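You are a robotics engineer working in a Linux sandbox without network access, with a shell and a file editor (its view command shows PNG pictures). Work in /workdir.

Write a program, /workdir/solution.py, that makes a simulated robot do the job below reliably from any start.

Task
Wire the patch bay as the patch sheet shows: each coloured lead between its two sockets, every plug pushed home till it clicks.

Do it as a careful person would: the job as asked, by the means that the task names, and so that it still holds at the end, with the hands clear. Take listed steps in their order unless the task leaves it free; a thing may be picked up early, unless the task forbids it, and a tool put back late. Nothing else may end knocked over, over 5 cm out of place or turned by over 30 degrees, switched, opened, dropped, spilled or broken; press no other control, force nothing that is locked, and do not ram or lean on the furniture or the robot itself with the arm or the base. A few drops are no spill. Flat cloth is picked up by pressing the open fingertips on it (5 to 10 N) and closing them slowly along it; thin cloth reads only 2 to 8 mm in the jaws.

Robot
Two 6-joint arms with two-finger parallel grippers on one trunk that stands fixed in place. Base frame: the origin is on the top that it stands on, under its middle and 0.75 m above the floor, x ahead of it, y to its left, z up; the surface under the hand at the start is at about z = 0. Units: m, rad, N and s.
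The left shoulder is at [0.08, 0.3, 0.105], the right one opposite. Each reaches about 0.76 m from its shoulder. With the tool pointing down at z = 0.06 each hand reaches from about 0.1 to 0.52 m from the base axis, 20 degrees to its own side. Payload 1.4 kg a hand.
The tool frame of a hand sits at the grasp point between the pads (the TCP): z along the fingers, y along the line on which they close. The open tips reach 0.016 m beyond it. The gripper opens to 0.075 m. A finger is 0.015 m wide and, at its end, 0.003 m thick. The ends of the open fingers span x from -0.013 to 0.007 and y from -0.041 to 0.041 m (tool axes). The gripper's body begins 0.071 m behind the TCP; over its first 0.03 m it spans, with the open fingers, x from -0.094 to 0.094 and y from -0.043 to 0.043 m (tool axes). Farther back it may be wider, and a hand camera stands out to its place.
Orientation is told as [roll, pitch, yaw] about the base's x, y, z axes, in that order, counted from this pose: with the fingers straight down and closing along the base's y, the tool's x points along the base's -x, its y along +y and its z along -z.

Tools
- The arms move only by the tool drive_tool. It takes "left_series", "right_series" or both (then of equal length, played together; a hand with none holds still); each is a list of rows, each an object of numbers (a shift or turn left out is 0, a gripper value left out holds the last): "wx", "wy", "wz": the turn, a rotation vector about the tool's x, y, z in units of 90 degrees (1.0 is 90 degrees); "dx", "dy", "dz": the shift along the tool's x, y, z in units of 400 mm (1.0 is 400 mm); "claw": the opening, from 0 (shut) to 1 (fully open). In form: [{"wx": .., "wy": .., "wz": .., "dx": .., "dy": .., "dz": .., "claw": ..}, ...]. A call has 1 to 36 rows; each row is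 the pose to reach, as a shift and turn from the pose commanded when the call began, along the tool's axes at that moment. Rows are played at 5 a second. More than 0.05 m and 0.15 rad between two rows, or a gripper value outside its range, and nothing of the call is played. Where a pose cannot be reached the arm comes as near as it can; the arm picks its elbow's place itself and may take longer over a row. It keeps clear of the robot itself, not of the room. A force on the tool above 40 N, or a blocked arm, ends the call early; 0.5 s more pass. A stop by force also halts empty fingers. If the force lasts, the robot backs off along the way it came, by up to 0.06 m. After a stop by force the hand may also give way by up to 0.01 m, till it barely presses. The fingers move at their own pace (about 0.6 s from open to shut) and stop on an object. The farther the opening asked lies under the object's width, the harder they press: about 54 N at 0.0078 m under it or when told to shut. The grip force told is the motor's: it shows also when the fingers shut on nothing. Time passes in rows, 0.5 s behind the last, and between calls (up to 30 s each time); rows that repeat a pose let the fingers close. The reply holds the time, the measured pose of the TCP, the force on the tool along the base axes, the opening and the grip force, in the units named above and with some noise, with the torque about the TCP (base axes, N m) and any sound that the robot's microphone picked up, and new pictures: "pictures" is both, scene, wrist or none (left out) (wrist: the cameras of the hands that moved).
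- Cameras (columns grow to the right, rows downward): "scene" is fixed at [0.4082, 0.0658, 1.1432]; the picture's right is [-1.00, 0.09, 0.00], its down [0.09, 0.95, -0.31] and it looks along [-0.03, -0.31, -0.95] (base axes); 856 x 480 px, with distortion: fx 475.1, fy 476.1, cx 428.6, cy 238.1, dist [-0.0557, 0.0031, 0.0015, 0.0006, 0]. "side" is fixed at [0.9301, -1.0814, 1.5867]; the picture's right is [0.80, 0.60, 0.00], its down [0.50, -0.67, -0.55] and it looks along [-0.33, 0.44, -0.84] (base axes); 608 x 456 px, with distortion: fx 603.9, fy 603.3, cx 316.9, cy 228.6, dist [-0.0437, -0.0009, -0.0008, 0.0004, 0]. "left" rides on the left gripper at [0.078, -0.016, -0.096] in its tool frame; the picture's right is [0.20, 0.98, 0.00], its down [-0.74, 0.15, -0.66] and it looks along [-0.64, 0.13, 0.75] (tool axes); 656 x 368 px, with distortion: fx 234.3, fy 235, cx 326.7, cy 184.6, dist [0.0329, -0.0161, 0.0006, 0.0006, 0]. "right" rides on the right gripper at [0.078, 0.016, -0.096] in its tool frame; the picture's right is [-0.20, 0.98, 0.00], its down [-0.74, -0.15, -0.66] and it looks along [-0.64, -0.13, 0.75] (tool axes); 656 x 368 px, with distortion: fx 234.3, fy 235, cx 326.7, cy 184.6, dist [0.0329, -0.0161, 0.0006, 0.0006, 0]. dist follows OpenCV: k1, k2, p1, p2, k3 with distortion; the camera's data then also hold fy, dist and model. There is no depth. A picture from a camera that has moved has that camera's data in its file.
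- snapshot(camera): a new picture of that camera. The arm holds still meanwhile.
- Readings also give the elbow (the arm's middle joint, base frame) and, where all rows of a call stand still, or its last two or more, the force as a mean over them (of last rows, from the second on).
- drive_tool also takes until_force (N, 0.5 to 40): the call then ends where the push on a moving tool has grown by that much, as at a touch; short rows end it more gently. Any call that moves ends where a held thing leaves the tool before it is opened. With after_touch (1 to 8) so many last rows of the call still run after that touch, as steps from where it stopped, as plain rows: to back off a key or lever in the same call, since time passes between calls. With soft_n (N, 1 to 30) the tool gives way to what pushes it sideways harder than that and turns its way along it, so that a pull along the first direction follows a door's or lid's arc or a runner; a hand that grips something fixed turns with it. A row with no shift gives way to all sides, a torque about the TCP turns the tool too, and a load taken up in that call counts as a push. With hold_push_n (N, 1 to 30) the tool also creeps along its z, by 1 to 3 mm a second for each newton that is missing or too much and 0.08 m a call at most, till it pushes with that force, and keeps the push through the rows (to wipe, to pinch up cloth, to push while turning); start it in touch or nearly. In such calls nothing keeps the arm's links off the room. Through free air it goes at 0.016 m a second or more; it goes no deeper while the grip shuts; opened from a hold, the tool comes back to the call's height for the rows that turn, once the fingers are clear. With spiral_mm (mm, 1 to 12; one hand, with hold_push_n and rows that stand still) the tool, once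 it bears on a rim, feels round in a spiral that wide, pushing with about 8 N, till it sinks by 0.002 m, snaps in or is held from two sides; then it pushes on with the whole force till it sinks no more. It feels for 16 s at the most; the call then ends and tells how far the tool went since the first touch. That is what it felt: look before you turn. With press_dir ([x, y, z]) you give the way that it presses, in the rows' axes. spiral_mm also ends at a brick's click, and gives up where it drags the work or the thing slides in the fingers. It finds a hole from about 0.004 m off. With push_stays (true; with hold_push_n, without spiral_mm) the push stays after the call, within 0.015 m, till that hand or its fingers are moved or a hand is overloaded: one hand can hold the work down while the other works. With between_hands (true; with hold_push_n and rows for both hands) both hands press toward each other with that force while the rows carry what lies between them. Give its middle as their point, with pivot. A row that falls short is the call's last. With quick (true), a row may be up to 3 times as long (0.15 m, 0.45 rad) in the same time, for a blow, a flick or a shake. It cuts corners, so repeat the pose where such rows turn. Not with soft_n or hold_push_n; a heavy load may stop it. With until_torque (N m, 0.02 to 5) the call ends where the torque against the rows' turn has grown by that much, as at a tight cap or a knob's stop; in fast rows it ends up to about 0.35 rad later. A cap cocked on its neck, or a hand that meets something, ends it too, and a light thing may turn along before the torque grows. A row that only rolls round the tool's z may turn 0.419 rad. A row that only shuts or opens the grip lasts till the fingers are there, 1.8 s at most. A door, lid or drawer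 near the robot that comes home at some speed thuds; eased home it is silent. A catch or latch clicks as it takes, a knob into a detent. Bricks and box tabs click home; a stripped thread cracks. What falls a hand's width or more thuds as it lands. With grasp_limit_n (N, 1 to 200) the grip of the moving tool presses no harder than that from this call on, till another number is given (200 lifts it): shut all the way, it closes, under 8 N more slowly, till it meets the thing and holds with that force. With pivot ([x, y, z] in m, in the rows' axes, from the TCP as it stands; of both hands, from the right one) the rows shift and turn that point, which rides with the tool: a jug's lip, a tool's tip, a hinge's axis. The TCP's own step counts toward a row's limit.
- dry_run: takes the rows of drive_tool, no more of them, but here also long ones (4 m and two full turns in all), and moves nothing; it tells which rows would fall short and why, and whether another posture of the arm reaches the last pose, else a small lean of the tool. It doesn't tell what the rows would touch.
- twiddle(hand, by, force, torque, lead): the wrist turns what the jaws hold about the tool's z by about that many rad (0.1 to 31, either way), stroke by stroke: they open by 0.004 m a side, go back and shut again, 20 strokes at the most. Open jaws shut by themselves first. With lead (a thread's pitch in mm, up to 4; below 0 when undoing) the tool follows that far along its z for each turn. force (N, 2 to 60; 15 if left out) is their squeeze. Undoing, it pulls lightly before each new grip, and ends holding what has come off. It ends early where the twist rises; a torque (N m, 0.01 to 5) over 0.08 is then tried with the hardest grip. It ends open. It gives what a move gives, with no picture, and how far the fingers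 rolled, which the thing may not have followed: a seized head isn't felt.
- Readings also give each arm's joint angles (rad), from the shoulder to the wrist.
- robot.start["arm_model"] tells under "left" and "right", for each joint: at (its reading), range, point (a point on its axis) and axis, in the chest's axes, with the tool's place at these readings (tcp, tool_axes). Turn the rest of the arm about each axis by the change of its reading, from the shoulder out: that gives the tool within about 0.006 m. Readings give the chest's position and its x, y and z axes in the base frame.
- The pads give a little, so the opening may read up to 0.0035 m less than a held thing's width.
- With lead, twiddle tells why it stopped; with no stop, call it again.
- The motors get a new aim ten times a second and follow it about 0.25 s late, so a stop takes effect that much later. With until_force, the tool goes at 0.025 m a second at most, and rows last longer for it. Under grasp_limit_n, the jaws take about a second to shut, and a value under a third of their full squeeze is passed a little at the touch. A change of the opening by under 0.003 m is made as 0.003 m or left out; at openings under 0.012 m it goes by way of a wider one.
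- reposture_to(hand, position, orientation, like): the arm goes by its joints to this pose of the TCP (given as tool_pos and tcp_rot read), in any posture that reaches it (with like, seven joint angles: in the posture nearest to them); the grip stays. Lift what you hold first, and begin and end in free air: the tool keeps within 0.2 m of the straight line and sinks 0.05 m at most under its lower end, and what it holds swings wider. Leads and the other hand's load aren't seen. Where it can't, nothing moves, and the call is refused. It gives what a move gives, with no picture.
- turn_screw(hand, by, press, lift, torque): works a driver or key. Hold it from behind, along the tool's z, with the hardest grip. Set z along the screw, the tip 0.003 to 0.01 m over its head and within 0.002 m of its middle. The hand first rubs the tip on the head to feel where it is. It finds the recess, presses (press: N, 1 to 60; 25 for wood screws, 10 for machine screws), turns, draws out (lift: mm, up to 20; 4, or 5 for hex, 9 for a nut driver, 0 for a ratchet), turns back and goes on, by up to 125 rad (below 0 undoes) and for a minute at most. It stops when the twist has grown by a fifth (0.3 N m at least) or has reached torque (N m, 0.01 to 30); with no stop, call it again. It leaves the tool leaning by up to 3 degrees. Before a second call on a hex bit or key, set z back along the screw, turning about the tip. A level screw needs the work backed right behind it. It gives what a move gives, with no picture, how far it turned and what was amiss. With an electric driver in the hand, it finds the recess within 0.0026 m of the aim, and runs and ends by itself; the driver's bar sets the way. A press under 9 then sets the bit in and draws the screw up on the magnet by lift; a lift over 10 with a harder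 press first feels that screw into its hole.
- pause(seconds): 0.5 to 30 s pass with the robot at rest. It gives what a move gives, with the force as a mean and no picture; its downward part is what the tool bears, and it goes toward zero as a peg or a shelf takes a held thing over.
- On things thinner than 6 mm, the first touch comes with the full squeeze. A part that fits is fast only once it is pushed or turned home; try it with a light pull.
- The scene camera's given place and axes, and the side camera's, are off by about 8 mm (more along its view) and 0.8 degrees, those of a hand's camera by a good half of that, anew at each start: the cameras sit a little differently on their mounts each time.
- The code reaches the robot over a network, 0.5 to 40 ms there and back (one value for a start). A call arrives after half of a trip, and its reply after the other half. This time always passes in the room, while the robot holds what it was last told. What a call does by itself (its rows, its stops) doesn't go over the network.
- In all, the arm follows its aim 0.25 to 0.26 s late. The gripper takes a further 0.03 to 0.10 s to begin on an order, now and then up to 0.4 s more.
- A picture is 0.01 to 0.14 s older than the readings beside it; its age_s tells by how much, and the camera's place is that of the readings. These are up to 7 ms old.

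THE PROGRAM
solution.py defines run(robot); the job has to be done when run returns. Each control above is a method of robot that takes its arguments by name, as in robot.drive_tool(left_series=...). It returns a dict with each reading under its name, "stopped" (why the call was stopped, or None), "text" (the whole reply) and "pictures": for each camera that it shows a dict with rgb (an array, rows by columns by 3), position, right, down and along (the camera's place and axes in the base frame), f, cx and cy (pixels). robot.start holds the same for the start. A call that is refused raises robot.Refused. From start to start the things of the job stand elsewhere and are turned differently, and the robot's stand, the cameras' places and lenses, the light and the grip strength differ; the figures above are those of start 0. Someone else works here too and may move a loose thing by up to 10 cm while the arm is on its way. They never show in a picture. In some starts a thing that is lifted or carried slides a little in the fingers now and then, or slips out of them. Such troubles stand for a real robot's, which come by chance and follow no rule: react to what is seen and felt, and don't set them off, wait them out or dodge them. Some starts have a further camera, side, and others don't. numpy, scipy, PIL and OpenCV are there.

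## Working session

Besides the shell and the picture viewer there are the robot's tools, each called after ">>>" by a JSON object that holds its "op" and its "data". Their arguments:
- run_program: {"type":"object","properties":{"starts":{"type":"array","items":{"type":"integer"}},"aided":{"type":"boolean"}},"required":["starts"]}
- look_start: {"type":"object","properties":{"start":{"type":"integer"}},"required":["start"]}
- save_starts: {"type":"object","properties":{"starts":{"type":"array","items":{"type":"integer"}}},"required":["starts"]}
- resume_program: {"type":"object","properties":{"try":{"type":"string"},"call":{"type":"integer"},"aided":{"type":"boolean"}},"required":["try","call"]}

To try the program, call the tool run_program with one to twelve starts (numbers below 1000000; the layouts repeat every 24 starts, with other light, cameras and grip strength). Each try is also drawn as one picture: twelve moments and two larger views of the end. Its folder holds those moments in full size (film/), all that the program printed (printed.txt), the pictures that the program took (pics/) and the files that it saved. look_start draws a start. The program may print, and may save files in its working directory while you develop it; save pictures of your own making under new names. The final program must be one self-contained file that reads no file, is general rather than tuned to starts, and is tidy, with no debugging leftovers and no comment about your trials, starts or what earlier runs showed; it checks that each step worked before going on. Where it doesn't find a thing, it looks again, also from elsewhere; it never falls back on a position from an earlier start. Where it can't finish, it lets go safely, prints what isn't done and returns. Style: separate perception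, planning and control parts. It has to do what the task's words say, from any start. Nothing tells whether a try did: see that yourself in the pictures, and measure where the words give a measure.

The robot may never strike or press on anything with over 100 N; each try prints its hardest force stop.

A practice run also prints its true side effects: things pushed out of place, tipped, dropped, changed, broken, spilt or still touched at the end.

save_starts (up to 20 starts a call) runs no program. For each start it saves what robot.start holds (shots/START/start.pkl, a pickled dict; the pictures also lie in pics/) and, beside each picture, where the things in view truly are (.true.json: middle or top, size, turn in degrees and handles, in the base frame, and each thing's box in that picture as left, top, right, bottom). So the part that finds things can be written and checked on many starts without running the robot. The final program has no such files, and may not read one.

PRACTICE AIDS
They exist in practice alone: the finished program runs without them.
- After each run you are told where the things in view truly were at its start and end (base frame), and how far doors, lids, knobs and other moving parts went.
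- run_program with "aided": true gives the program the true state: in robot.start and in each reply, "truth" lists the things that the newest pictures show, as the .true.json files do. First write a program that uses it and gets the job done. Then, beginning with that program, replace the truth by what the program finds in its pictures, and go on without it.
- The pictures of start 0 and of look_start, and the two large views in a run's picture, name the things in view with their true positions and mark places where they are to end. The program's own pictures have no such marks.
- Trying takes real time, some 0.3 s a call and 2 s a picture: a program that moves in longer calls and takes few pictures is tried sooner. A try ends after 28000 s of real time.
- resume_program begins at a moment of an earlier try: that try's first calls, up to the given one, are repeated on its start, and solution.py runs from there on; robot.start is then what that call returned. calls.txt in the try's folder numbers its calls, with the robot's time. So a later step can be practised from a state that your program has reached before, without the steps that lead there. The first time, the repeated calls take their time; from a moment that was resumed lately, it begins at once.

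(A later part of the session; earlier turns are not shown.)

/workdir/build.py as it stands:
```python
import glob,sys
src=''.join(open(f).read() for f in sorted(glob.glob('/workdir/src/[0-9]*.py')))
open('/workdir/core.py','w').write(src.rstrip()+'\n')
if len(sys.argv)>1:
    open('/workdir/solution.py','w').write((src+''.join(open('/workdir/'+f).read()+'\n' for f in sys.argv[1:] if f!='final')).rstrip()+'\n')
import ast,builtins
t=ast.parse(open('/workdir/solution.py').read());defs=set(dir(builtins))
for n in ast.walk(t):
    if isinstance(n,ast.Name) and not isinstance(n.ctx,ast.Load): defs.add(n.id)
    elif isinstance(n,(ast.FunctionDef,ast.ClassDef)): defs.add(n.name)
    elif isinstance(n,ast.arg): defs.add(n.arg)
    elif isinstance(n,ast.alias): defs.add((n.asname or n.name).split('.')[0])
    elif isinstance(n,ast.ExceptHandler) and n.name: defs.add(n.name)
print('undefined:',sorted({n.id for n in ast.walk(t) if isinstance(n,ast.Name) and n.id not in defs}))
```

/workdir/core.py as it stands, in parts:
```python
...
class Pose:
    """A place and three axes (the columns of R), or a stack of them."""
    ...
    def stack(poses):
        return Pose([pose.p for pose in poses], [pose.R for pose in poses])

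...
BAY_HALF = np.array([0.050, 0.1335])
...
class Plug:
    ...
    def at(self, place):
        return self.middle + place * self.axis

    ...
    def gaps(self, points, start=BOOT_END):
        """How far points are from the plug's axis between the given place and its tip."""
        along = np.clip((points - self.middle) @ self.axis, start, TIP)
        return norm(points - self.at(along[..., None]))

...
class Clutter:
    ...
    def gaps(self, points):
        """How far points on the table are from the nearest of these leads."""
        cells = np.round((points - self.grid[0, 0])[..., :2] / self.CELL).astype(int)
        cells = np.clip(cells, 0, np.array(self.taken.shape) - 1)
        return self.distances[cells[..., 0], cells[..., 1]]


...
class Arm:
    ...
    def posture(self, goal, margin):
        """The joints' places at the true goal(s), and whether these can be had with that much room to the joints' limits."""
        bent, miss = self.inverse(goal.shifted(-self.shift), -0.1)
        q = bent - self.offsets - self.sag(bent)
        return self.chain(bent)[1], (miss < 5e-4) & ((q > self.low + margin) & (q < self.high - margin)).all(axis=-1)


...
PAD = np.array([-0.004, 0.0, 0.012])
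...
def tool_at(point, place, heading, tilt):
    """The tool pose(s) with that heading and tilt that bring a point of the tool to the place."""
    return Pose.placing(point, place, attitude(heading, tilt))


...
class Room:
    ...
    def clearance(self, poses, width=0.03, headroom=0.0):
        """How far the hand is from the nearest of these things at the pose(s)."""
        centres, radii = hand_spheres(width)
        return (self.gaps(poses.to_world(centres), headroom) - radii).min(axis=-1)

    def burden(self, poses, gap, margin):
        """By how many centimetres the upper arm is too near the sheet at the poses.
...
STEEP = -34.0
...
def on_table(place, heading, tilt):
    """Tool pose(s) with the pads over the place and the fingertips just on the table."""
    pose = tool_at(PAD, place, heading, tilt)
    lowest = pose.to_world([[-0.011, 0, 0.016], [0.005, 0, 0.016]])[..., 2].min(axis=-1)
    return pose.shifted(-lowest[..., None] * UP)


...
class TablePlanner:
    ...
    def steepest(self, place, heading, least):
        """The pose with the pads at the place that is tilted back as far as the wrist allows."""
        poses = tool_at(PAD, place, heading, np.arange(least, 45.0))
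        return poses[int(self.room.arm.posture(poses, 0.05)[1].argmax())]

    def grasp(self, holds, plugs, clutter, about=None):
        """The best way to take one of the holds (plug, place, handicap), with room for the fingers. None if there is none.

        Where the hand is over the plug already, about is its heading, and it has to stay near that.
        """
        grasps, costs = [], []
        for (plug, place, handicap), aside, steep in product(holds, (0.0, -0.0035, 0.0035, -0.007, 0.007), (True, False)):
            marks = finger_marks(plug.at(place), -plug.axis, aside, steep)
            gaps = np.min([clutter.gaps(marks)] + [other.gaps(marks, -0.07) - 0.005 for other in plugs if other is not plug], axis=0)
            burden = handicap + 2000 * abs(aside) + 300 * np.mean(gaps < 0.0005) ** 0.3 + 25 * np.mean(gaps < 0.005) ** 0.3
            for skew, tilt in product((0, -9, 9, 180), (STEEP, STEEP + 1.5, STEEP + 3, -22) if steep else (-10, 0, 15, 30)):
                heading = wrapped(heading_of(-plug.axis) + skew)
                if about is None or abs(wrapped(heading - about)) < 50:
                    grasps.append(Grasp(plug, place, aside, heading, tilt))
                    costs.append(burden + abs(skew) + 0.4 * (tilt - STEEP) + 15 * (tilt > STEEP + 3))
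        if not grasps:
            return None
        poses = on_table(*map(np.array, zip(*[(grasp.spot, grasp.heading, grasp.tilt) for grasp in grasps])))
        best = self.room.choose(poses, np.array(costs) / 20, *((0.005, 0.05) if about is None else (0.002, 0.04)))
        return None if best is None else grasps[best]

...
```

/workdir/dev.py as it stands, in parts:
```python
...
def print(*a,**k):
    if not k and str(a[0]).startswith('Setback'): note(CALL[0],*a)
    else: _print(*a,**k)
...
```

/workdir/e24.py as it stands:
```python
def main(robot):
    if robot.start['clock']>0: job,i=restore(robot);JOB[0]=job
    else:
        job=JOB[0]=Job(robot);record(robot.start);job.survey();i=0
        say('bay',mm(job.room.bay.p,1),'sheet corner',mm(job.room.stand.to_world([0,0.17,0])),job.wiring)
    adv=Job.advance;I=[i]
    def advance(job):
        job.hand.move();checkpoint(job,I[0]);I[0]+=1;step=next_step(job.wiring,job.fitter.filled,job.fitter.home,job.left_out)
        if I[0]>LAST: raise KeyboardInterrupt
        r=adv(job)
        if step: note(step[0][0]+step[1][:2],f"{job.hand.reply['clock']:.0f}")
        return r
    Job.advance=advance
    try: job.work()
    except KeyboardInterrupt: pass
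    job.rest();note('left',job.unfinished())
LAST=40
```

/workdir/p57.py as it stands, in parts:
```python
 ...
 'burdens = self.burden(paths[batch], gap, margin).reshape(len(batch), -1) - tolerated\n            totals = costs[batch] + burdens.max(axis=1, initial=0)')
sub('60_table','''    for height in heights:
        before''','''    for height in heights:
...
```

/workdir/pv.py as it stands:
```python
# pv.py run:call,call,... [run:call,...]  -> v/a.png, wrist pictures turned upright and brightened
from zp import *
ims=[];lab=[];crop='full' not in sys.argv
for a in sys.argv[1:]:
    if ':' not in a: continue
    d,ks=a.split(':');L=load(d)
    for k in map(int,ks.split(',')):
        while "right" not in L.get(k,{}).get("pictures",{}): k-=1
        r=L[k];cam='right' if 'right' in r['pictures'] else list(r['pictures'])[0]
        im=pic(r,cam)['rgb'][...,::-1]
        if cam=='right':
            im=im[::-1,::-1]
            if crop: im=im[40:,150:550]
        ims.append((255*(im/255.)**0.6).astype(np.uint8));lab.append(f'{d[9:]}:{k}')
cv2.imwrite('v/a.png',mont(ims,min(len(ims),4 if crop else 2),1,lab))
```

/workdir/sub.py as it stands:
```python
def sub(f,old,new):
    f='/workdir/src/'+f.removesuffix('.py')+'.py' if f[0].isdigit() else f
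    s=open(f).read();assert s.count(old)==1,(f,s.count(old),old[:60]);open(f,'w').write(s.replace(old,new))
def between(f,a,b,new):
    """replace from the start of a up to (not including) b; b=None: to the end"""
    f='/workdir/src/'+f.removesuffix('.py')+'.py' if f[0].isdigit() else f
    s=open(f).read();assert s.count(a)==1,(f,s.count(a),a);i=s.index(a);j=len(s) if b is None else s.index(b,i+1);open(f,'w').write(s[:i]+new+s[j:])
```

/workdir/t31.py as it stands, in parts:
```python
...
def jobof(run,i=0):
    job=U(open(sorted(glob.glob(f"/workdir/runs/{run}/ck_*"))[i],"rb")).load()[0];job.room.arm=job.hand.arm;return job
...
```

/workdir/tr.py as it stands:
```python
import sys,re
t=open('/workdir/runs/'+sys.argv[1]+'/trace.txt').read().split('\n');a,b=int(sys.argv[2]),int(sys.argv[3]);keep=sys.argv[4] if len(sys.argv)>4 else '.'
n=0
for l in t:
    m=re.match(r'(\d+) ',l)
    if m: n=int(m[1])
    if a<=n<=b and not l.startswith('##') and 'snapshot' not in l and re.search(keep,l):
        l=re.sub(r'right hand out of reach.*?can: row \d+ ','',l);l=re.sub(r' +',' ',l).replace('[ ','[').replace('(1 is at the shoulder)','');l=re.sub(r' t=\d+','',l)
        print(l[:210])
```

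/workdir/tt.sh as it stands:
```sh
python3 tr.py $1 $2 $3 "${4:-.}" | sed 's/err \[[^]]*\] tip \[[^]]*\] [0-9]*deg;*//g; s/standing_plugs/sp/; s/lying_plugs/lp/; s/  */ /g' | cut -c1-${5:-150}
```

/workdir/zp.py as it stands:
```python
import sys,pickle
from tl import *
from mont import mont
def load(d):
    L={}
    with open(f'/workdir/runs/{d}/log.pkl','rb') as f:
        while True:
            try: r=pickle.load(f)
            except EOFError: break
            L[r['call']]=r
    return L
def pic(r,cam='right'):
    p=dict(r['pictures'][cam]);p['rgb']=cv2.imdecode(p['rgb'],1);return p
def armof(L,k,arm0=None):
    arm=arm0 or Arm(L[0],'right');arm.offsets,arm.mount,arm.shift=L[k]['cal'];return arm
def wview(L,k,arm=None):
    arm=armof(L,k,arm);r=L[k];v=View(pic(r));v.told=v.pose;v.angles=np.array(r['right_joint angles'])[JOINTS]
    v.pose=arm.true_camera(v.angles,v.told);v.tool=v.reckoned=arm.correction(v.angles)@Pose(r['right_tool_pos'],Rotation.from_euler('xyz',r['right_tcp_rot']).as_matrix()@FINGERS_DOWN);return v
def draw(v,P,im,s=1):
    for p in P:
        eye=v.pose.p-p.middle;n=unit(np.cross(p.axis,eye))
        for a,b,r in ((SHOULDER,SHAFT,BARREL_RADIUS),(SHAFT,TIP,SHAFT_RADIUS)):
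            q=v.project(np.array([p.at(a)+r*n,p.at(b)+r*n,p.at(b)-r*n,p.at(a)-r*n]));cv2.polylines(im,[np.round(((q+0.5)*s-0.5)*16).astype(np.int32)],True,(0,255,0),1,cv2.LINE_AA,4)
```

```bash
cd /workdir && cat t31.py; cat > t77.py <<'EOF'
from t31 import *
job=jobof('053_start4807');room=job.room
print(room.bay.p,BAY_HALF,room.shoulder)
for spot in ([0.18,-0.213,0.007],[0.187,-0.165,0.007]):
    for h in (-16,-7,2,173):
        print(spot,h,[(t,round(float(room.burden(Pose.stack([on_table(np.array(spot),h,t)]),0.005,0.05)[0]),1),round(1000*float(room.clearance(on_table(np.array(spot),h,t))))) for t in (-10,0,8,15,22,30,38)])
EOF
python3 t77.py
```

```text
from zp import *
import glob,core
class U(pickle.Unpickler):
    def persistent_load(s,k): return None if k in('robot','reply') else getattr(core,k[1:])
def jobof(run,i=0):
    job=U(open(sorted(glob.glob(f"/workdir/runs/{run}/ck_*"))[i],"rb")).load()[0];job.room.arm=job.hand.arm;return job
if __name__=='__main__':
  for run in ('030_start0',):
    job=jobof(run);F=job.fitter;room=job.room;arm=job.hand.arm
    for n,taken in ((0,[1,2]),(1,[2]),(2,[1,3]),(3,[4]),(4,[3]),(5,[4]),(6,[0]),(7,[0,1]),(9,[2]),(10,[3]),(11,[4])):
        h=best_heading(room,room.holes[n],taken);t=55 if n<6 else 45;p=tool_at(PAD,room.holes[n]+0.032*UP,h,t);o=room.holes[n]*[1,1,0]
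        place=o-0.036*ahead(h);z=p.to_world(CORNER)[2]
        P=[stance_near(arm,room,CORNER,place+zz*UP,h,s) for zz,s in ((z+0.004,t),(z+0.03,min(t,50)),(0.275,42))]+[stance_near(arm,room,PAD,o-0.01*ahead(h)+0.23*UP,h,30.0),stance_near(arm,room,PAD,o-0.036*ahead(h)+0.22*UP,h,40.0)]
        print(n,h,*['%.0f/%.0f c%.0f t%.0f|'%(*stance_of(q),(q.to_world(CORNER)-o)@ahead(h)*1e3,(q.to_world(FINGERTIP)-o)@ahead(h)*1e3) for q in P],arm.reaches(tool_at(FINGERTIP,o+0.14*UP,h,15.),0.03),'%.0f'%(room.clearance(tool_at(FINGERTIP,o+0.09*UP,h,15.))*1e3))
[ 0.29  -0.291  0.045] [0.05  0.134] [ 0.06  -0.3    0.064]
[0.18, -0.213, 0.007] -16 [(-10, inf, -2), (0, 0.0, 7), (8, 0.0, 15), (15, 0.0, 20), (22, 0.0, 18), (30, 0.0, 18), (38, 0.0, 16)]
[0.18, -0.213, 0.007] -7 [(-10, inf, -2), (0, 0.0, 7), (8, 0.0, 16), (15, 0.0, 22), (22, 0.0, 13), (30, 0.6, 6), (38, inf, 3)]
[0.18, -0.213, 0.007] 2 [(-10, inf, -2), (0, 0.0, 7), (8, 0.0, 13), (15, 0.0, 11), (22, 0.0, 6), (30, inf, -4), (38, inf, -11)]
[0.18, -0.213, 0.007] 173 [(-10, inf, -2), (0, inf, 1), (8, inf, 5), (15, inf, 12), (22, inf, 9), (30, inf, -8), (38, inf, -27)]
[0.187, -0.165, 0.007] -16 [(-10, inf, -2), (0, 0.0, 8), (8, 0.0, 12), (15, 0.0, 16), (22, 0.0, 18), (30, 0.0, 12), (38, 0.0, 7)]
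[0.187, -0.165, 0.007] -7 [(-10, inf, -2), (0, 0.0, 7), (8, 0.0, 17), (15, 0.0, 22), (22, 0.0, 27), (30, 0.0, 27), (38, 0.0, 24)]
[0.187, -0.165, 0.007] 2 [(-10, inf, -2), (0, 0.0, 7), (8, 0.0, 13), (15, 0.0, 18), (22, 0.0, 24), (30, 0.0, 31), (38, 0.0, 31)]
[0.187, -0.165, 0.007] 173 [(-10, 0.0, 38), (0, inf, 39), (8, inf, 36), (15, inf, 23), (22, inf, 9), (30, inf, -8), (38, inf, -27)]
```

```bash
cd /workdir && cat e29.py; cat > p58.py <<'EOF'
from sub import *
sub('60_table','''        Where the hand is over the plug already, about is its heading, and it has to stay near that.
        """
        grasps, costs = [], []
''','''        Where the hand is over the plug already, about is its heading, and it has to stay near that.
        A loop that lies up on the bay would be crushed by the fingers unless the hand is tilted away from it.
        """
        grasps, costs = [], []
        draped = any(self.room.gaps(plug.at(-0.1)) < 0 for plug in plugs)
''')
sub('60_table','(-10, 0, 15, 30))','(-10, 0, 15, 22, 30))')
sub('60_table','+ 15 * (tilt > STEEP + 3))','+ 15 * (tilt > STEEP + 3) + 6 * draped * (30 - tilt))')
EOF
python3 p58.py; echo "LAST=4" > e30.py; python3 build.py dev.py e24.py e30.py
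```

```text
_adv0=Job.advance
def _adv(job):
    s=next_step(job.wiring,job.fitter.filled,job.fitter.home,job.left_out)
    if s and len(job.fitter.filled)>=NFILL: raise KeyboardInterrupt
    return _adv0(job)
Job.advance=_adv
NFILL=4
undefined: []
```

>>> {"op": "resume_program", "data": {"try": "053_start4807", "call": 203, "aided": true}}

```text
start 4807: the program ran to its end; ended at 606 s after 87 calls; force stops 1, the hardest at 40 N; side effects: none; picture: runs/054_start4807/film.png
truly, at the start (base frame, m): purple patch lead middle [0.394, -0.646, 0.004]; purple jack plug middle [0.294, -0.627, 0.007], turned 66.0 degrees; purple jack plug middle [0.314, -0.583, 0.007], turned 66.0 degrees; yellow patch lead middle [0.297, -0.539, 0.004]; yellow jack plug middle [0.198, -0.512, 0.007], turned 60.0 degrees; yellow jack plug middle [0.222, -0.471, 0.007], turned 60.0 degrees; white patch lead middle [0.231, -0.197, 0.049]; white jack plug middle [0.171, -0.209, 0.007], turned 83.0 degrees; white jack plug middle [0.177, -0.162, 0.007], turned 83.0 degrees; blue patch lead middle [0.311, 0.051, 0.004]; blue jack plug middle [0.231, -0.013, 0.007], turned 115.0 degrees; blue jack plug middle [0.211, 0.031, 0.007], turned 115.0 degrees; orange patch lead middle [0.381, 0.134, 0.004]; orange jack plug middle [0.28, 0.146, 0.007], turned 70.0 degrees; orange jack plug middle [0.297, 0.191, 0.007], turned 70.0 degrees; valve holder middle [0.2, 0.48, 0.012], turned 90.0 degrees
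truly, at the end (base frame, m): purple patch lead middle [0.394, -0.646, 0.004]; purple jack plug middle [0.294, -0.627, 0.007], turned 66.0 degrees; purple jack plug middle [0.314, -0.583, 0.007], turned 66.0 degrees; yellow patch lead middle [0.304, -0.357, 0.156]; yellow jack plug middle [0.271, -0.355, 0.066], turned 43.0 degrees; yellow jack plug middle [0.309, -0.354, 0.054], turned 23.0 degrees; white patch lead middle [0.338, -0.538, 0.045]; white jack plug middle [0.294, -0.509, 0.007], turned 19.0 degrees; white jack plug middle [0.302, -0.488, 0.011], turned 82.0 degrees; blue patch lead middle [0.306, -0.403, 0.155]; blue jack plug middle [0.271, -0.398, 0.066], turned 47.0 degrees; blue jack plug middle [0.309, -0.397, 0.054], turned 34.0 degrees; orange patch lead middle [0.304, -0.293, 0.156]; orange jack plug middle [0.271, -0.312, 0.064], turned 50.0 degrees; orange jack plug middle [0.309, -0.269, 0.054], turned 21.0 degrees; burnt valve middle [0.2, 0.48, 0.044], turned 90.0 degrees
resume 053_start4807/ck_0203_347.1_0.2592_-0.2235.pkl 0.0
210 pinch row 4 (row 4: the arm would meet the robot's body; short by 0.006 m an ; 212 drag row 5 (row 5: the arm would meet the robot's body; short by 0.006 m an ; 286 Setback: the white lead would not stand on the bay ; bwh 599 ; left ['yellow', 'orange', 'purple', 'blue', 'white']
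cpu 34
```

```bash
cd /workdir && sh tt.sh 054_start4807 203 250 . 170; python3 pv.py 054_start4807:209,214,218,221,224,228,232,236,240,244,248,252
```

```text
204 p=[262 -221 227] -21/33/1 e=[3 -0 -3] w=24.3 
CHECKPOINT 3 call 204
 lp white [172 -216 7]/90 0.85 [181 -167 7]/90 0.71 T:[166 -208 7]/90 [174 -163 7]/90
 lp white [171 -214 7]/90 0.88 [175 -165 7]/90 0.85 T:[166 -208 7]/90 [174 -163 7]/90
206 take.find_lead p=[207 -185 106] 15/1/0 e=[0 1 0] w=74.9 
207 take.find_lead p=[208 -185 105] 15/1/0 e=[1 1 -1] w=74.9 
 lp white [173 -164 7]/90 1.03 [165 -211 7]/90 0.90 T:[166 -208 7]/90 [174 -163 7]/90
 < find_lead ((P([173.2 -164.3 7.2] [-1. 0.05 0. ] 1.03), P([165.3 -210.7 7.2] [-0.99 0.16 0. ] 0.90)), )
 grasp G([180 -213 7] -0.015 0.0 -9/30)
208 take.pinch p=[181 -213 67] -10/30/0 e=[1 0 -1] w=29.0 the right upper arm leant on something, up to 8 N
209 take.pinch p=[183 -212 28] -10/30/1 e=[3 1 -1] w=29.0 
 lp white [167 -210 7]/90 0.85 [177 -213 7]/90 0.40 T:[166 -208 7]/90 [174 -163 7]/90
 grasp G([182 -213 7] -0.015 0.0 -10/30)
210 take.pinch p=[181 -211 11] -10/30/0 e=[2 3 -1] w=28.8 (row 4: the arm would meet the robot's body; short by 0.006 m and 0.0 rad)
211 take.pinch p=[181 -211 12] -10/30/1 e=[2 3 -1] w=12.5 
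 < pinch P([8.9 -0.0 5.4] [0.86 0. -0.51] 0.00)
212 stand_up.drag p=[182 -193 14] -1/30/0 e=[1 -0 -3] w=12.5 (row 5: the arm would meet the robot's body; short by 0.006 m and 0.07 rad)
 < drag True
213 stand_up.swivel p=[182 -193 15] -1/31/0 e=[1 -0 -2] w=18.4 
214 stand_up.swivel p=[174 -193 51] -2/-36/1 e=[-8 1 41] w=17.4 
 lp white [160 -181 7]/90 0.97 T:[160 -179 10]/96 [170 -146 7]/88
215 stand_up.swivel p=[172 -192 47] -2/-35/0 e=[0 -1 42] w=17.4 
216 stand_up.swivel p=[170 -190 47] -2/-35/1 e=[-1 1 42] w=1.1 
217 leave.let_go p=[170 -187 47] -2/-35/2 e=[-1 5 42] w=25.8 
218 leave.let_go p=[173 -189 66] -1/-30/1 e=[-0 0 -4] w=28.2 
 lp white [194 -195 7]/90 0.62 [200 -163 7]/90 0.60 T:[162 -183 12]/100 [179 -138 7]/90
 lp white [171 -214 7]/90 0.88 [175 -165 7]/90 0.85 T:[162 -183 12]/100 [179 -138 7]/90
220 take.find_lead p=[190 -187 98] 14/1/0 e=[1 -2 -0] w=75.0 
221 take.find_lead p=[190 -187 98] 14/1/0 e=[1 -2 -0] w=75.0 
 lp white [159 -185 7]/90 1.17 [176 -136 7]/90 1.13 T:[160 -183 7]/90 [178 -135 7]/90
 < find_lead ((P([159.0 -184.9 7.2] [-0.67 0.75 0. ] 1.17), P([176.5 -136.1 7.2] [-0.97 -0.23 0. ] 1.13)), )
 grasp G([191 -133 7] -0.015 0.0 13/-34)
222 take.pinch p=[189 -134 68] 12/-24/-0 e=[-3 -2 1] w=28.3 
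223 take.pinch p=[191 -131 32] 13/-33/0 e=[-1 2 2] w=28.2 
 lp white [173 -150 7]/90 1.00 T:[163 -182 7]/90 [173 -146 11]/98
 grasp G([185 -140 7] -0.015 0.0 38/-34)
224 take.pinch p=[187 -139 26] 36/-31/0 e=[2 1 -4] w=28.3 
 lp white [171 -150 7]/90 0.96 T:[165 -181 7]/90 [173 -148 11]/99
 grasp G([180 -138 7] -0.015 0.0 52/-34)
225 take.pinch p=[181 -139 10] 51/-34/-0 e=[2 0 4] w=28.3 
226 take.pinch p=[180 -139 8] 51/-34/0 e=[1 0 3] w=13.0 
 < pinch P([7.5 -0.0 19.7] [0.83 -0. 0.55] 0.00)
227 take.stand_up p=[187 -159 76] -1/56/0 e=[1 0 -6] w=12.8 
 held th=63 [15.1 0.0 16.8] 1.02 tip [176.4 -160.1 19.7] lean 6.5 n 0 fix [0.0 0.0 0.0] T:[171 -200 7]/90 [183 -157 58]/12
228 take.stand_up p=[182 -138 11] 50/-33/-0 e=[2 0 0] w=12.8 
229 stand_up.swivel p=[181 -138 10] 50/-33/-0 e=[2 1 -0] w=17.8 
230 stand_up.swivel p=[182 -139 10] 49/-33/0 e=[3 2 0] w=17.8 
 lp white [190 -133 7]/90 0.91 T:[186 -177 7]/90 [173 -149 16]/106
231 stand_up.swivel p=[180 -141 8] 49/-34/0 e=[3 1 3] w=17.8 
232 stand_up.swivel p=[179 -141 9] 49/-34/-0 e=[3 1 3] w=12.8 
 < swivel P([8.3 0.0 20.2] [0.83 -0. 0.55] 0.00)
233 take.stand_up p=[186 -141 79] 9/56/1 e=[1 1 -4] w=12.8 
 held th=52 [6.5 -1.9 22.4] 0.93 tip [191.7 -142.2 26.3] lean 4.4 n 0 fix [0.0 0.0 0.0] T:[174 -188 7]/90 [177 -141 62]/15
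 < stand_up P([6.5 -1.9 22.4] [0.79 -0.02 0.62] 0.93)
234 take.hoist p=[181 -147 384] 38/57/1 e=[-3 -1 -3] w=12.8 
 hanging -1 T:[225 -166 207]/37 [171 -144 367]/16 [132 -44 127]
 < hoist -1
 < take (P([6.5 -1.9 22.4] [0.79 -0.02 0.62] 0.93), -1)
235 set_in.land p=[297 -234 270] -31/52/1 e=[-1 -2 -4] w=12.8 
236 set_in.land p=[291 -227 123] -45/40/-0 e=[-2 -2 -4] w=12.6 
 sp white [243 -285 79]/28 0.82 [239 -253 82]/16 0.81 T:[283 -236 52]/90 [281 -214 111]/32
 sp white [243 -297 64]/62 0.86 [284 -190 65]/63 0.85 T:[283 -236 52]/90 [281 -214 111]/32
 < find_standing None
237 set_in.land p=[306 -226 106] -45/51/0 e=[-3 -3 -4] w=12.6 
 held th=51 [6.5 -1.3 22.4] 1.02 tip [306.2 -230.6 53.2] lean 2.1 n 3 fix [0.3 -1.0 0.1] T:[290 -236 52]/90 [298 -216 92]/20
 sp white [307 -237 78]/32 0.77 [307 -234 82]/18 0.77 T:[290 -236 52]/90 [298 -216 92]/20
 sp white [280 -232 63]/61 0.82 [277 -266 61]/67 0.77 T:[290 -236 52]/90 [298 -216 92]/20
 < find_standing None
238 set_in.land p=[278 -229 268] -31/52/3 e=[0 -2 -5] w=12.6 
239 set_in.land p=[267 -221 123] -45/40/0 e=[-2 -2 -4] w=12.6 
 sp white [232 -258 79]/28 0.83 T:[255 -239 52]/90 [258 -208 111]/32
 sp white [231 -255 80]/26 0.84 [235 -271 72]/48 0.65 T:[255 -239 52]/90 [258 -208 111]/32
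 < find_standing None
240 set_in.land p=[305 -226 107] -45/50/1 e=[-3 -2 -3] w=12.6 
 held th=49 [7.0 -1.2 21.0] 1.02 tip [306.8 -226.9 54.3] lean 2.0 n 2 fix [1.1 0.2 0.3] T:[259 -239 52]/90 [297 -214 93]/21
 sp white [310 -238 82]/19 0.82 T:[259 -239 52]/90 [297 -214 93]/21
 sp white [254 -298 58]/75 0.83 [237 -203 77]/31 0.66 T:[259 -239 52]/90 [297 -214 93]/21
 < find_standing None
241 set_in.land p=[288 -200 268] -31/52/5 e=[-1 -1 -4] w=12.6 
242 set_in.land p=[280 -191 123] -45/40/0 e=[0 -0 -5] w=12.6 
 sp white [247 -255 79]/32 0.93 [243 -287 74]/41 0.80 T:[302 -212 52]/90 [271 -178 111]/32
 sp white [265 -238 78]/32 0.82 [283 -261 65]/61 0.80 T:[302 -212 52]/90 [271 -178 111]/32
 < find_standing None
243 set_in.land p=[308 -226 107] -45/48/1 e=[-1 0 -3] w=12.6 
 held th=47 [7.5 -0.8 20.1] 0.96 tip [307.6 -224.1 54.8] lean 1.7 n 3 fix [-0.1 1.6 0.3] T:[301 -212 52]/90 [300 -214 93]/24
 sp white [252 -252 73]/39 0.76 [311 -235 82]/18 0.70 T:[301 -212 52]/90 [300 -214 93]/24
 sp white [250 -240 66]/60 0.81 [247 -295 69]/56 0.79 T:[301 -212 52]/90 [300 -214 93]/24
 < find_standing None
244 set_in.land p=[295 -234 268] -30/51/-0 e=[-3 -3 -5] w=12.6 
245 set_in.land p=[291 -226 122] -45/40/-0 e=[-1 -1 -5] w=12.6 
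 sp white [240 -278 80]/23 0.83 [240 -255 81]/24 0.78 T:[269 -256 52]/90 [281 -213 111]/32
 sp white [244 -310 62]/67 0.86 [251 -306 69]/53 0.86 T:[269 -256 52]/90 [281 -213 111]/32
 < find_standing None
246 set_in.land p=[308 -229 106] -45/47/0 e=[-2 -1 -4] w=12.6 
 held th=47 [8.0 -1.3 19.5] 0.98 tip [305.0 -227.8 53.4] lean 0.8 n 2 fix [0.8 -0.0 0.2] T:[269 -256 52]/90 [299 -217 92]/25
 sp white [248 -295 74]/43 0.75 [243 -223 78]/25 0.66 T:[269 -256 52]/90 [299 -217 92]/25
 sp white [257 -234 67]/51 0.76 [262 -246 57]/77 0.69 T:[269 -256 52]/90 [299 -217 92]/25
 < find_standing None
247 set_in.land p=[276 -228 267] -30/52/3 e=[-2 -1 -6] w=12.6 
248 set_in.land p=[268 -222 124] -45/40/-0 e=[-1 -2 -4] w=12.6 
 sp white [232 -283 80]/25 0.84 [257 -228 77]/37 0.65 T:[274 -240 52]/90 [259 -208 112]/32
 sp white [239 -290 67]/59 0.85 [235 -269 73]/44 0.83 T:[274 -240 52]/90 [259 -208 112]/32
 < find_standing None
249 set_in.land p=[309 -229 104] -45/47/0 e=[-2 -2 -5] w=12.6 
 held th=48 [7.9 -1.1 19.6] 0.98 tip [307.4 -227.0 52.3] lean 0.7 n 2 fix [1.1 0.4 0.2] T:[274 -240 52]/90 [300 -217 91]/25
 sp white [313 -237 81]/24 0.79 [245 -283 75]/41 0.71 T:[274 -240 52]/90 [300 -217 91]/25
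 sp white [258 -214 76]/38 0.87 [270 -262 56]/78 0.81 T:[274 -240 52]/90 [300 -217 91]/25
 < find_standing None
250 set_in.land p=[286 -203 267] -31/52/4 e=[-3 -4 -6] w=12.6 
```

View /workdir/v/a.png

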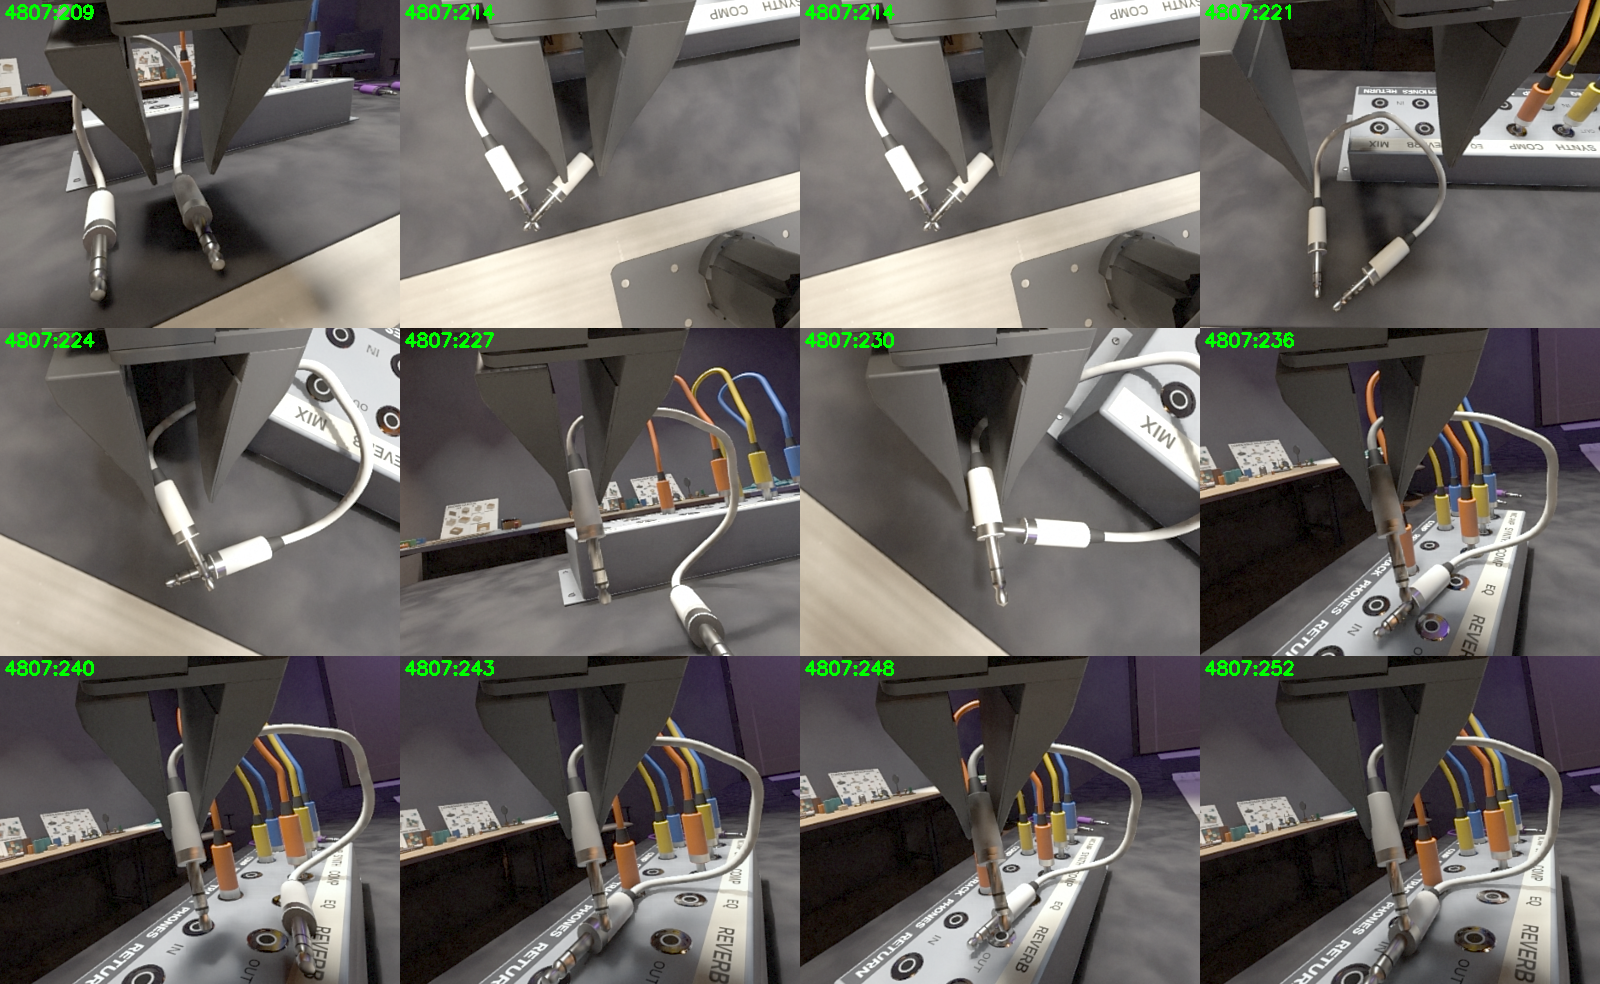

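```bash
cd /workdir && cat > p59.py <<'EOF'
from sub import *
sub('60_table','(-10, 0, 15, 22, 30))','(-10, 0, 15, 30))')
sub('60_table','6 * draped * (30 - tilt))','6 * draped * abs(tilt - 15))')
sub('60_table','''that is tilted back as far as the wrist allows."""
        poses = tool_at(PAD, place, heading, np.arange(least, 45.0))
        return poses[int(self.room.arm.posture(poses, 0.05)[1].argmax())]''','''that is tilted back as far as the wrist and the room allow."""
        poses = tool_at(PAD, place, heading, np.arange(least, 45.0))
        return poses[int((2 * self.room.arm.posture(poses, 0.05)[1] + (self.room.clearance(poses) > -0.002)).argmax())]''')
EOF
python3 p59.py; python3 build.py dev.py e24.py e30.py
```

```text
undefined: []
```

>>> {"op": "resume_program", "data": {"try": "053_start4807", "call": 203, "aided": true}}

```text
start 4807: the program ran to its end; ended at 525 s after 60 calls; force stops 0; side effects: none; picture: runs/055_start4807/film.png
truly, at the start (base frame, m): purple patch lead middle [0.394, -0.646, 0.004]; purple jack plug middle [0.294, -0.627, 0.007], turned 66.0 degrees; purple jack plug middle [0.314, -0.583, 0.007], turned 66.0 degrees; yellow patch lead middle [0.297, -0.539, 0.004]; yellow jack plug middle [0.198, -0.512, 0.007], turned 60.0 degrees; yellow jack plug middle [0.222, -0.471, 0.007], turned 60.0 degrees; white patch lead middle [0.231, -0.197, 0.049]; white jack plug middle [0.171, -0.209, 0.007], turned 83.0 degrees; white jack plug middle [0.177, -0.162, 0.007], turned 83.0 degrees; blue patch lead middle [0.311, 0.051, 0.004]; blue jack plug middle [0.231, -0.013, 0.007], turned 115.0 degrees; blue jack plug middle [0.211, 0.031, 0.007], turned 115.0 degrees; orange patch lead middle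 [0.381, 0.134, 0.004]; orange jack plug middle [0.28, 0.146, 0.007], turned 70.0 degrees; orange jack plug middle [0.297, 0.191, 0.007], turned 70.0 degrees; valve holder middle [0.2, 0.48, 0.012], turned 90.0 degrees
truly, at the end (base frame, m): purple patch lead middle [0.394, -0.646, 0.004]; purple jack plug middle [0.294, -0.627, 0.007], turned 66.0 degrees; purple jack plug middle [0.314, -0.583, 0.007], turned 66.0 degrees; yellow patch lead middle [0.303, -0.357, 0.156]; yellow jack plug middle [0.271, -0.355, 0.065], turned 43.0 degrees; yellow jack plug middle [0.309, -0.354, 0.054], turned 23.0 degrees; white patch lead middle [0.248, -0.053, 0.028]; white jack plug middle [0.194, -0.104, 0.007], turned 101.0 degrees; white jack plug middle [0.166, -0.056, 0.007], turned 74.0 degrees; blue patch lead middle [0.306, -0.403, 0.155]; blue jack plug middle [0.271, -0.398, 0.066], turned 47.0 degrees; blue jack plug middle [0.309, -0.397, 0.054], turned 34.0 degrees; orange patch lead middle [0.304, -0.293, 0.155]; orange jack plug middle [0.271, -0.312, 0.064], turned 50.0 degrees; orange jack plug middle [0.309, -0.269, 0.054], turned 21.0 degrees; burnt valve middle [0.2, 0.48, 0.044], turned 90.0 degrees
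resume 053_start4807/ck_0203_347.1_0.2592_-0.2235.pkl 0.0
259 Setback: the white lead would not stand on the bay ; bwh 523 ; left ['yellow', 'orange', 'purple', 'blue', 'white']
cpu 19
```

```bash
cd /workdir && sh tt.sh 055_start4807 207 236 . 170; python3 pv.py 055_start4807:209,214,218,219,221,222,224,226,228,232,236,240
```

```text
207 take.find_lead p=[207 -185 105] 15/1/0 e=[0 1 -0] w=74.9 
 lp white [173 -164 7]/90 1.00 [165 -211 7]/90 0.90 T:[166 -208 7]/90 [174 -163 7]/90
 < find_lead ((P([173.2 -164.3 7.2] [-1. 0.05 0. ] 1.00), P([165.5 -210.6 7.2] [-0.98 0.18 0. ] 0.90)), )
 grasp G([180 -213 7] -0.015 0.0 -10/15)
208 take.pinch p=[182 -215 68] -11/15/0 e=[1 -1 0] w=29.0 
209 take.pinch p=[184 -212 29] -11/16/1 e=[4 1 -0] w=29.0 
 lp white [167 -214 7]/90 0.94 T:[167 -211 11]/99 [172 -161 13]/103
 grasp G([182 -216 7] -0.015 0.0 -5/15)
210 take.pinch p=[184 -213 9] -5/16/1 e=[5 4 5] w=29.0 
211 take.pinch p=[184 -213 9] -5/16/1 e=[5 3 5] w=12.6 
 < pinch P([12.3 -0.0 6.4] [0.96 -0. -0.28] 0.00)
212 stand_up.drag p=[182 -139 10] 30/17/-0 e=[1 -1 2] w=12.6 
 < drag True
213 stand_up.swivel p=[184 -140 11] 30/17/-1 e=[2 -2 2] w=17.8 
214 stand_up.swivel p=[183 -139 12] 29/-33/-0 e=[2 1 2] w=17.8 
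 lp white [171 -143 7]/90 1.00 T:[170 -140 23]/113 [158 -99 12]/100
215 stand_up.swivel p=[184 -139 11] 30/-34/-0 e=[-0 1 5] w=17.8 
216 stand_up.swivel p=[183 -139 11] 30/-34/0 e=[-0 1 5] w=12.6 
 < swivel P([6.2 0.0 18.9] [0.83 0. 0.56] 0.00)
217 take.stand_up p=[179 -165 77] 1/56/-1 e=[0 -1 -4] w=12.6 
 held th=58 [9.6 -2.0 23.2] 1.00 tip [179.4 -167.3 21.2] lean 2.2 n 0 fix [0.0 0.0 0.0] T:[163 -163 59]/26 [172 -114 27]/48
 < stand_up P([9.6 -2.0 23.2] [0.85 0. 0.53] 1.00)
218 take.hoist p=[169 -169 378] 44/55/1 e=[-8 -3 -12] w=12.6 
 hanging 1 T:[154 -177 360]/28 [134 -143 325]/43 [43 42 38]
 < hoist 1
 < take (P([9.6 -2.0 23.2] [0.85 0. 0.53] 1.00), 1)
219 set_in.land p=[271 -253 273] -24/58/1 e=[-1 -0 -3] w=12.6 
220 set_in.land p=[265 -247 127] -44/46/-0 e=[-2 -1 -4] w=12.6 
 sp white [295 -215 79]/21 0.97 [300 -217 73]/33 0.97 T:[250 -228 112]/37 [300 -215 73]/45
 sp white [300 -217 73]/46 1.13 [295 -215 79]/21 0.97 T:[250 -228 112]/37 [300 -215 73]/45
 < find_standing P([300.4 -217.2 72.6] [-0.28 0.67 -0.69] 1.13)
221 set_in.land p=[288 -286 269] -24/57/-1 e=[-1 -1 -7] w=12.6 
222 set_in.land p=[283 -279 126] -44/46/0 e=[-1 -0 -4] w=12.6 
 sp white [321 -250 71]/44 1.10 [313 -247 79]/21 0.97 T:[268 -261 112]/37 [318 -249 72]/44
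 < find_standing P([321.2 -250.3 70.8] [-0.24 0.65 -0.72] 1.10)
223 set_in.land p=[286 -287 271] -24/57/-1 e=[-0 -1 -5] w=12.6 
224 set_in.land p=[281 -281 126] -44/46/0 e=[-1 -1 -4] w=12.6 
 sp white [322 -250 70]/41 1.02 [312 -245 78]/22 0.96 T:[265 -262 112]/37 [316 -248 73]/45
 sp white [322 -250 70]/42 1.03 [312 -245 78]/22 0.96 T:[265 -262 112]/37 [316 -248 73]/45
 < find_standing P([321.5 -249.7 70.1] [-0.29 0.6 -0.75] 1.03)
225 set_in.land p=[271 -266 109] -45/57/1 e=[-0 1 -4] w=12.6 
 held th=59 [10.1 -2.5 23.0] 0.96 tip [269.6 -268.5 54.3] lean 2.0 n 1 fix [0.8 -0.0 1.6] T:[258 -251 91]/25 [298 -220 68]/55
 sp white [288 -222 77]/33 0.79 [301 -240 79]/29 0.75 T:[258 -251 91]/25 [298 -220 68]/55
 sp white [295 -220 68]/57 1.06 [320 -235 66]/57 0.85 T:[258 -251 91]/25 [298 -220 68]/55
 < find_standing P([294.8 -219.6 68.3] [-0.3 0.78 -0.54] 1.06)
226 set_in.land p=[303 -316 270] -24/57/-0 e=[-2 -0 -6] w=12.6 
227 set_in.land p=[300 -309 127] -44/46/0 e=[-0 0 -4] w=12.6 
 sp white [338 -278 73]/40 0.78 [331 -275 78]/22 0.76 T:[285 -291 113]/37 [335 -276 73]/46
 sp white [357 -285 57]/74 0.93 [298 -278 64]/62 0.89 T:[285 -291 113]/37 [335 -276 73]/46
 < find_standing P([356.6 -285.4 57.3] [-0.66 0.7 -0.27] 0.93)
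228 set_in.land p=[281 -286 271] -24/57/0 e=[-2 -1 -5] w=12.6 
229 set_in.land p=[276 -280 126] -44/46/-1 e=[-3 -1 -4] w=12.6 
 sp white [291 -239 75]/40 1.02 T:[260 -261 112]/37 [288 -234 76]/47
 sp white [292 -239 75]/42 1.02 [313 -256 67]/59 0.98 T:[260 -261 112]/37 [288 -234 76]/47
 < find_standing P([291.6 -238.9 74.6] [-0.13 0.65 -0.75] 1.02)
230 set_in.land p=[300 -299 269] -24/57/-1 e=[-4 -2 -7] w=12.6 
231 set_in.land p=[296 -289 126] -44/46/0 e=[-2 2 -4] w=12.6 
 sp white [331 -262 71]/43 1.12 [324 -259 78]/21 0.99 T:[281 -270 113]/37 [331 -260 73]/46
 < find_standing P([330.7 -262.0 71.0] [-0.24 0.64 -0.73] 1.12)
232 set_in.land p=[294 -288 271] -25/58/1 e=[0 1 -5] w=12.6 
233 set_in.land p=[287 -283 126] -44/46/0 e=[-1 -1 -4] w=12.6 
 sp white [316 -249 79]/24 0.95 T:[272 -264 112]/37 [321 -250 72]/45
 sp white [327 -253 70]/46 1.02 [336 -260 68]/55 0.99 T:[272 -264 112]/37 [321 -250 72]/45
 < find_standing P([326.6 -253.5 70.5] [-0.25 0.68 -0.69] 1.02)
234 set_in.land p=[287 -289 271] -24/58/0 e=[-1 -1 -5] w=12.6 
235 set_in.land p=[282 -282 127] -44/46/-0 e=[-1 -0 -3] w=12.6 
 sp white [293 -242 77]/35 1.01 T:[267 -263 113]/37 [288 -236 79]/47
 sp white [293 -242 77]/36 1.01 T:[267 -263 113]/37 [288 -236 79]/47
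 < find_standing P([293.1 -242.1 77.2] [-0.03 0.59 -0.81] 1.01)
236 set_in.land p=[272 -266 111] -44/59/-0 e=[-0 -0 -3] w=12.6 
 held th=60 [10.0 -2.5 22.8] 0.97 tip [271.3 -269.6 55.8] lean 1.8 n 1 fix [1.0 0.2 1.4] T:[260 -251 92]/24 [290 -222 68]/55
 sp white [284 -223 75]/37 0.78 [303 -238 75]/39 0.77 T:[260 -251 92]/24 [290 -222 68]/55
 sp white [291 -224 68]/56 1.04 [292 -227 72]/45 0.81 T:[260 -251 92]/24 [290 -222 68]/55
 < find_standing P([290.6 -224.0 67.9] [-0.39 0.73 -0.56] 1.04)
 < land (P([10.0 -2.5 22.8] [0.86 -0.03 0.5 ] 0.97), P([290.6 -224.0 67.9] [-0.39 0.73 -0.56] 1.04))
```

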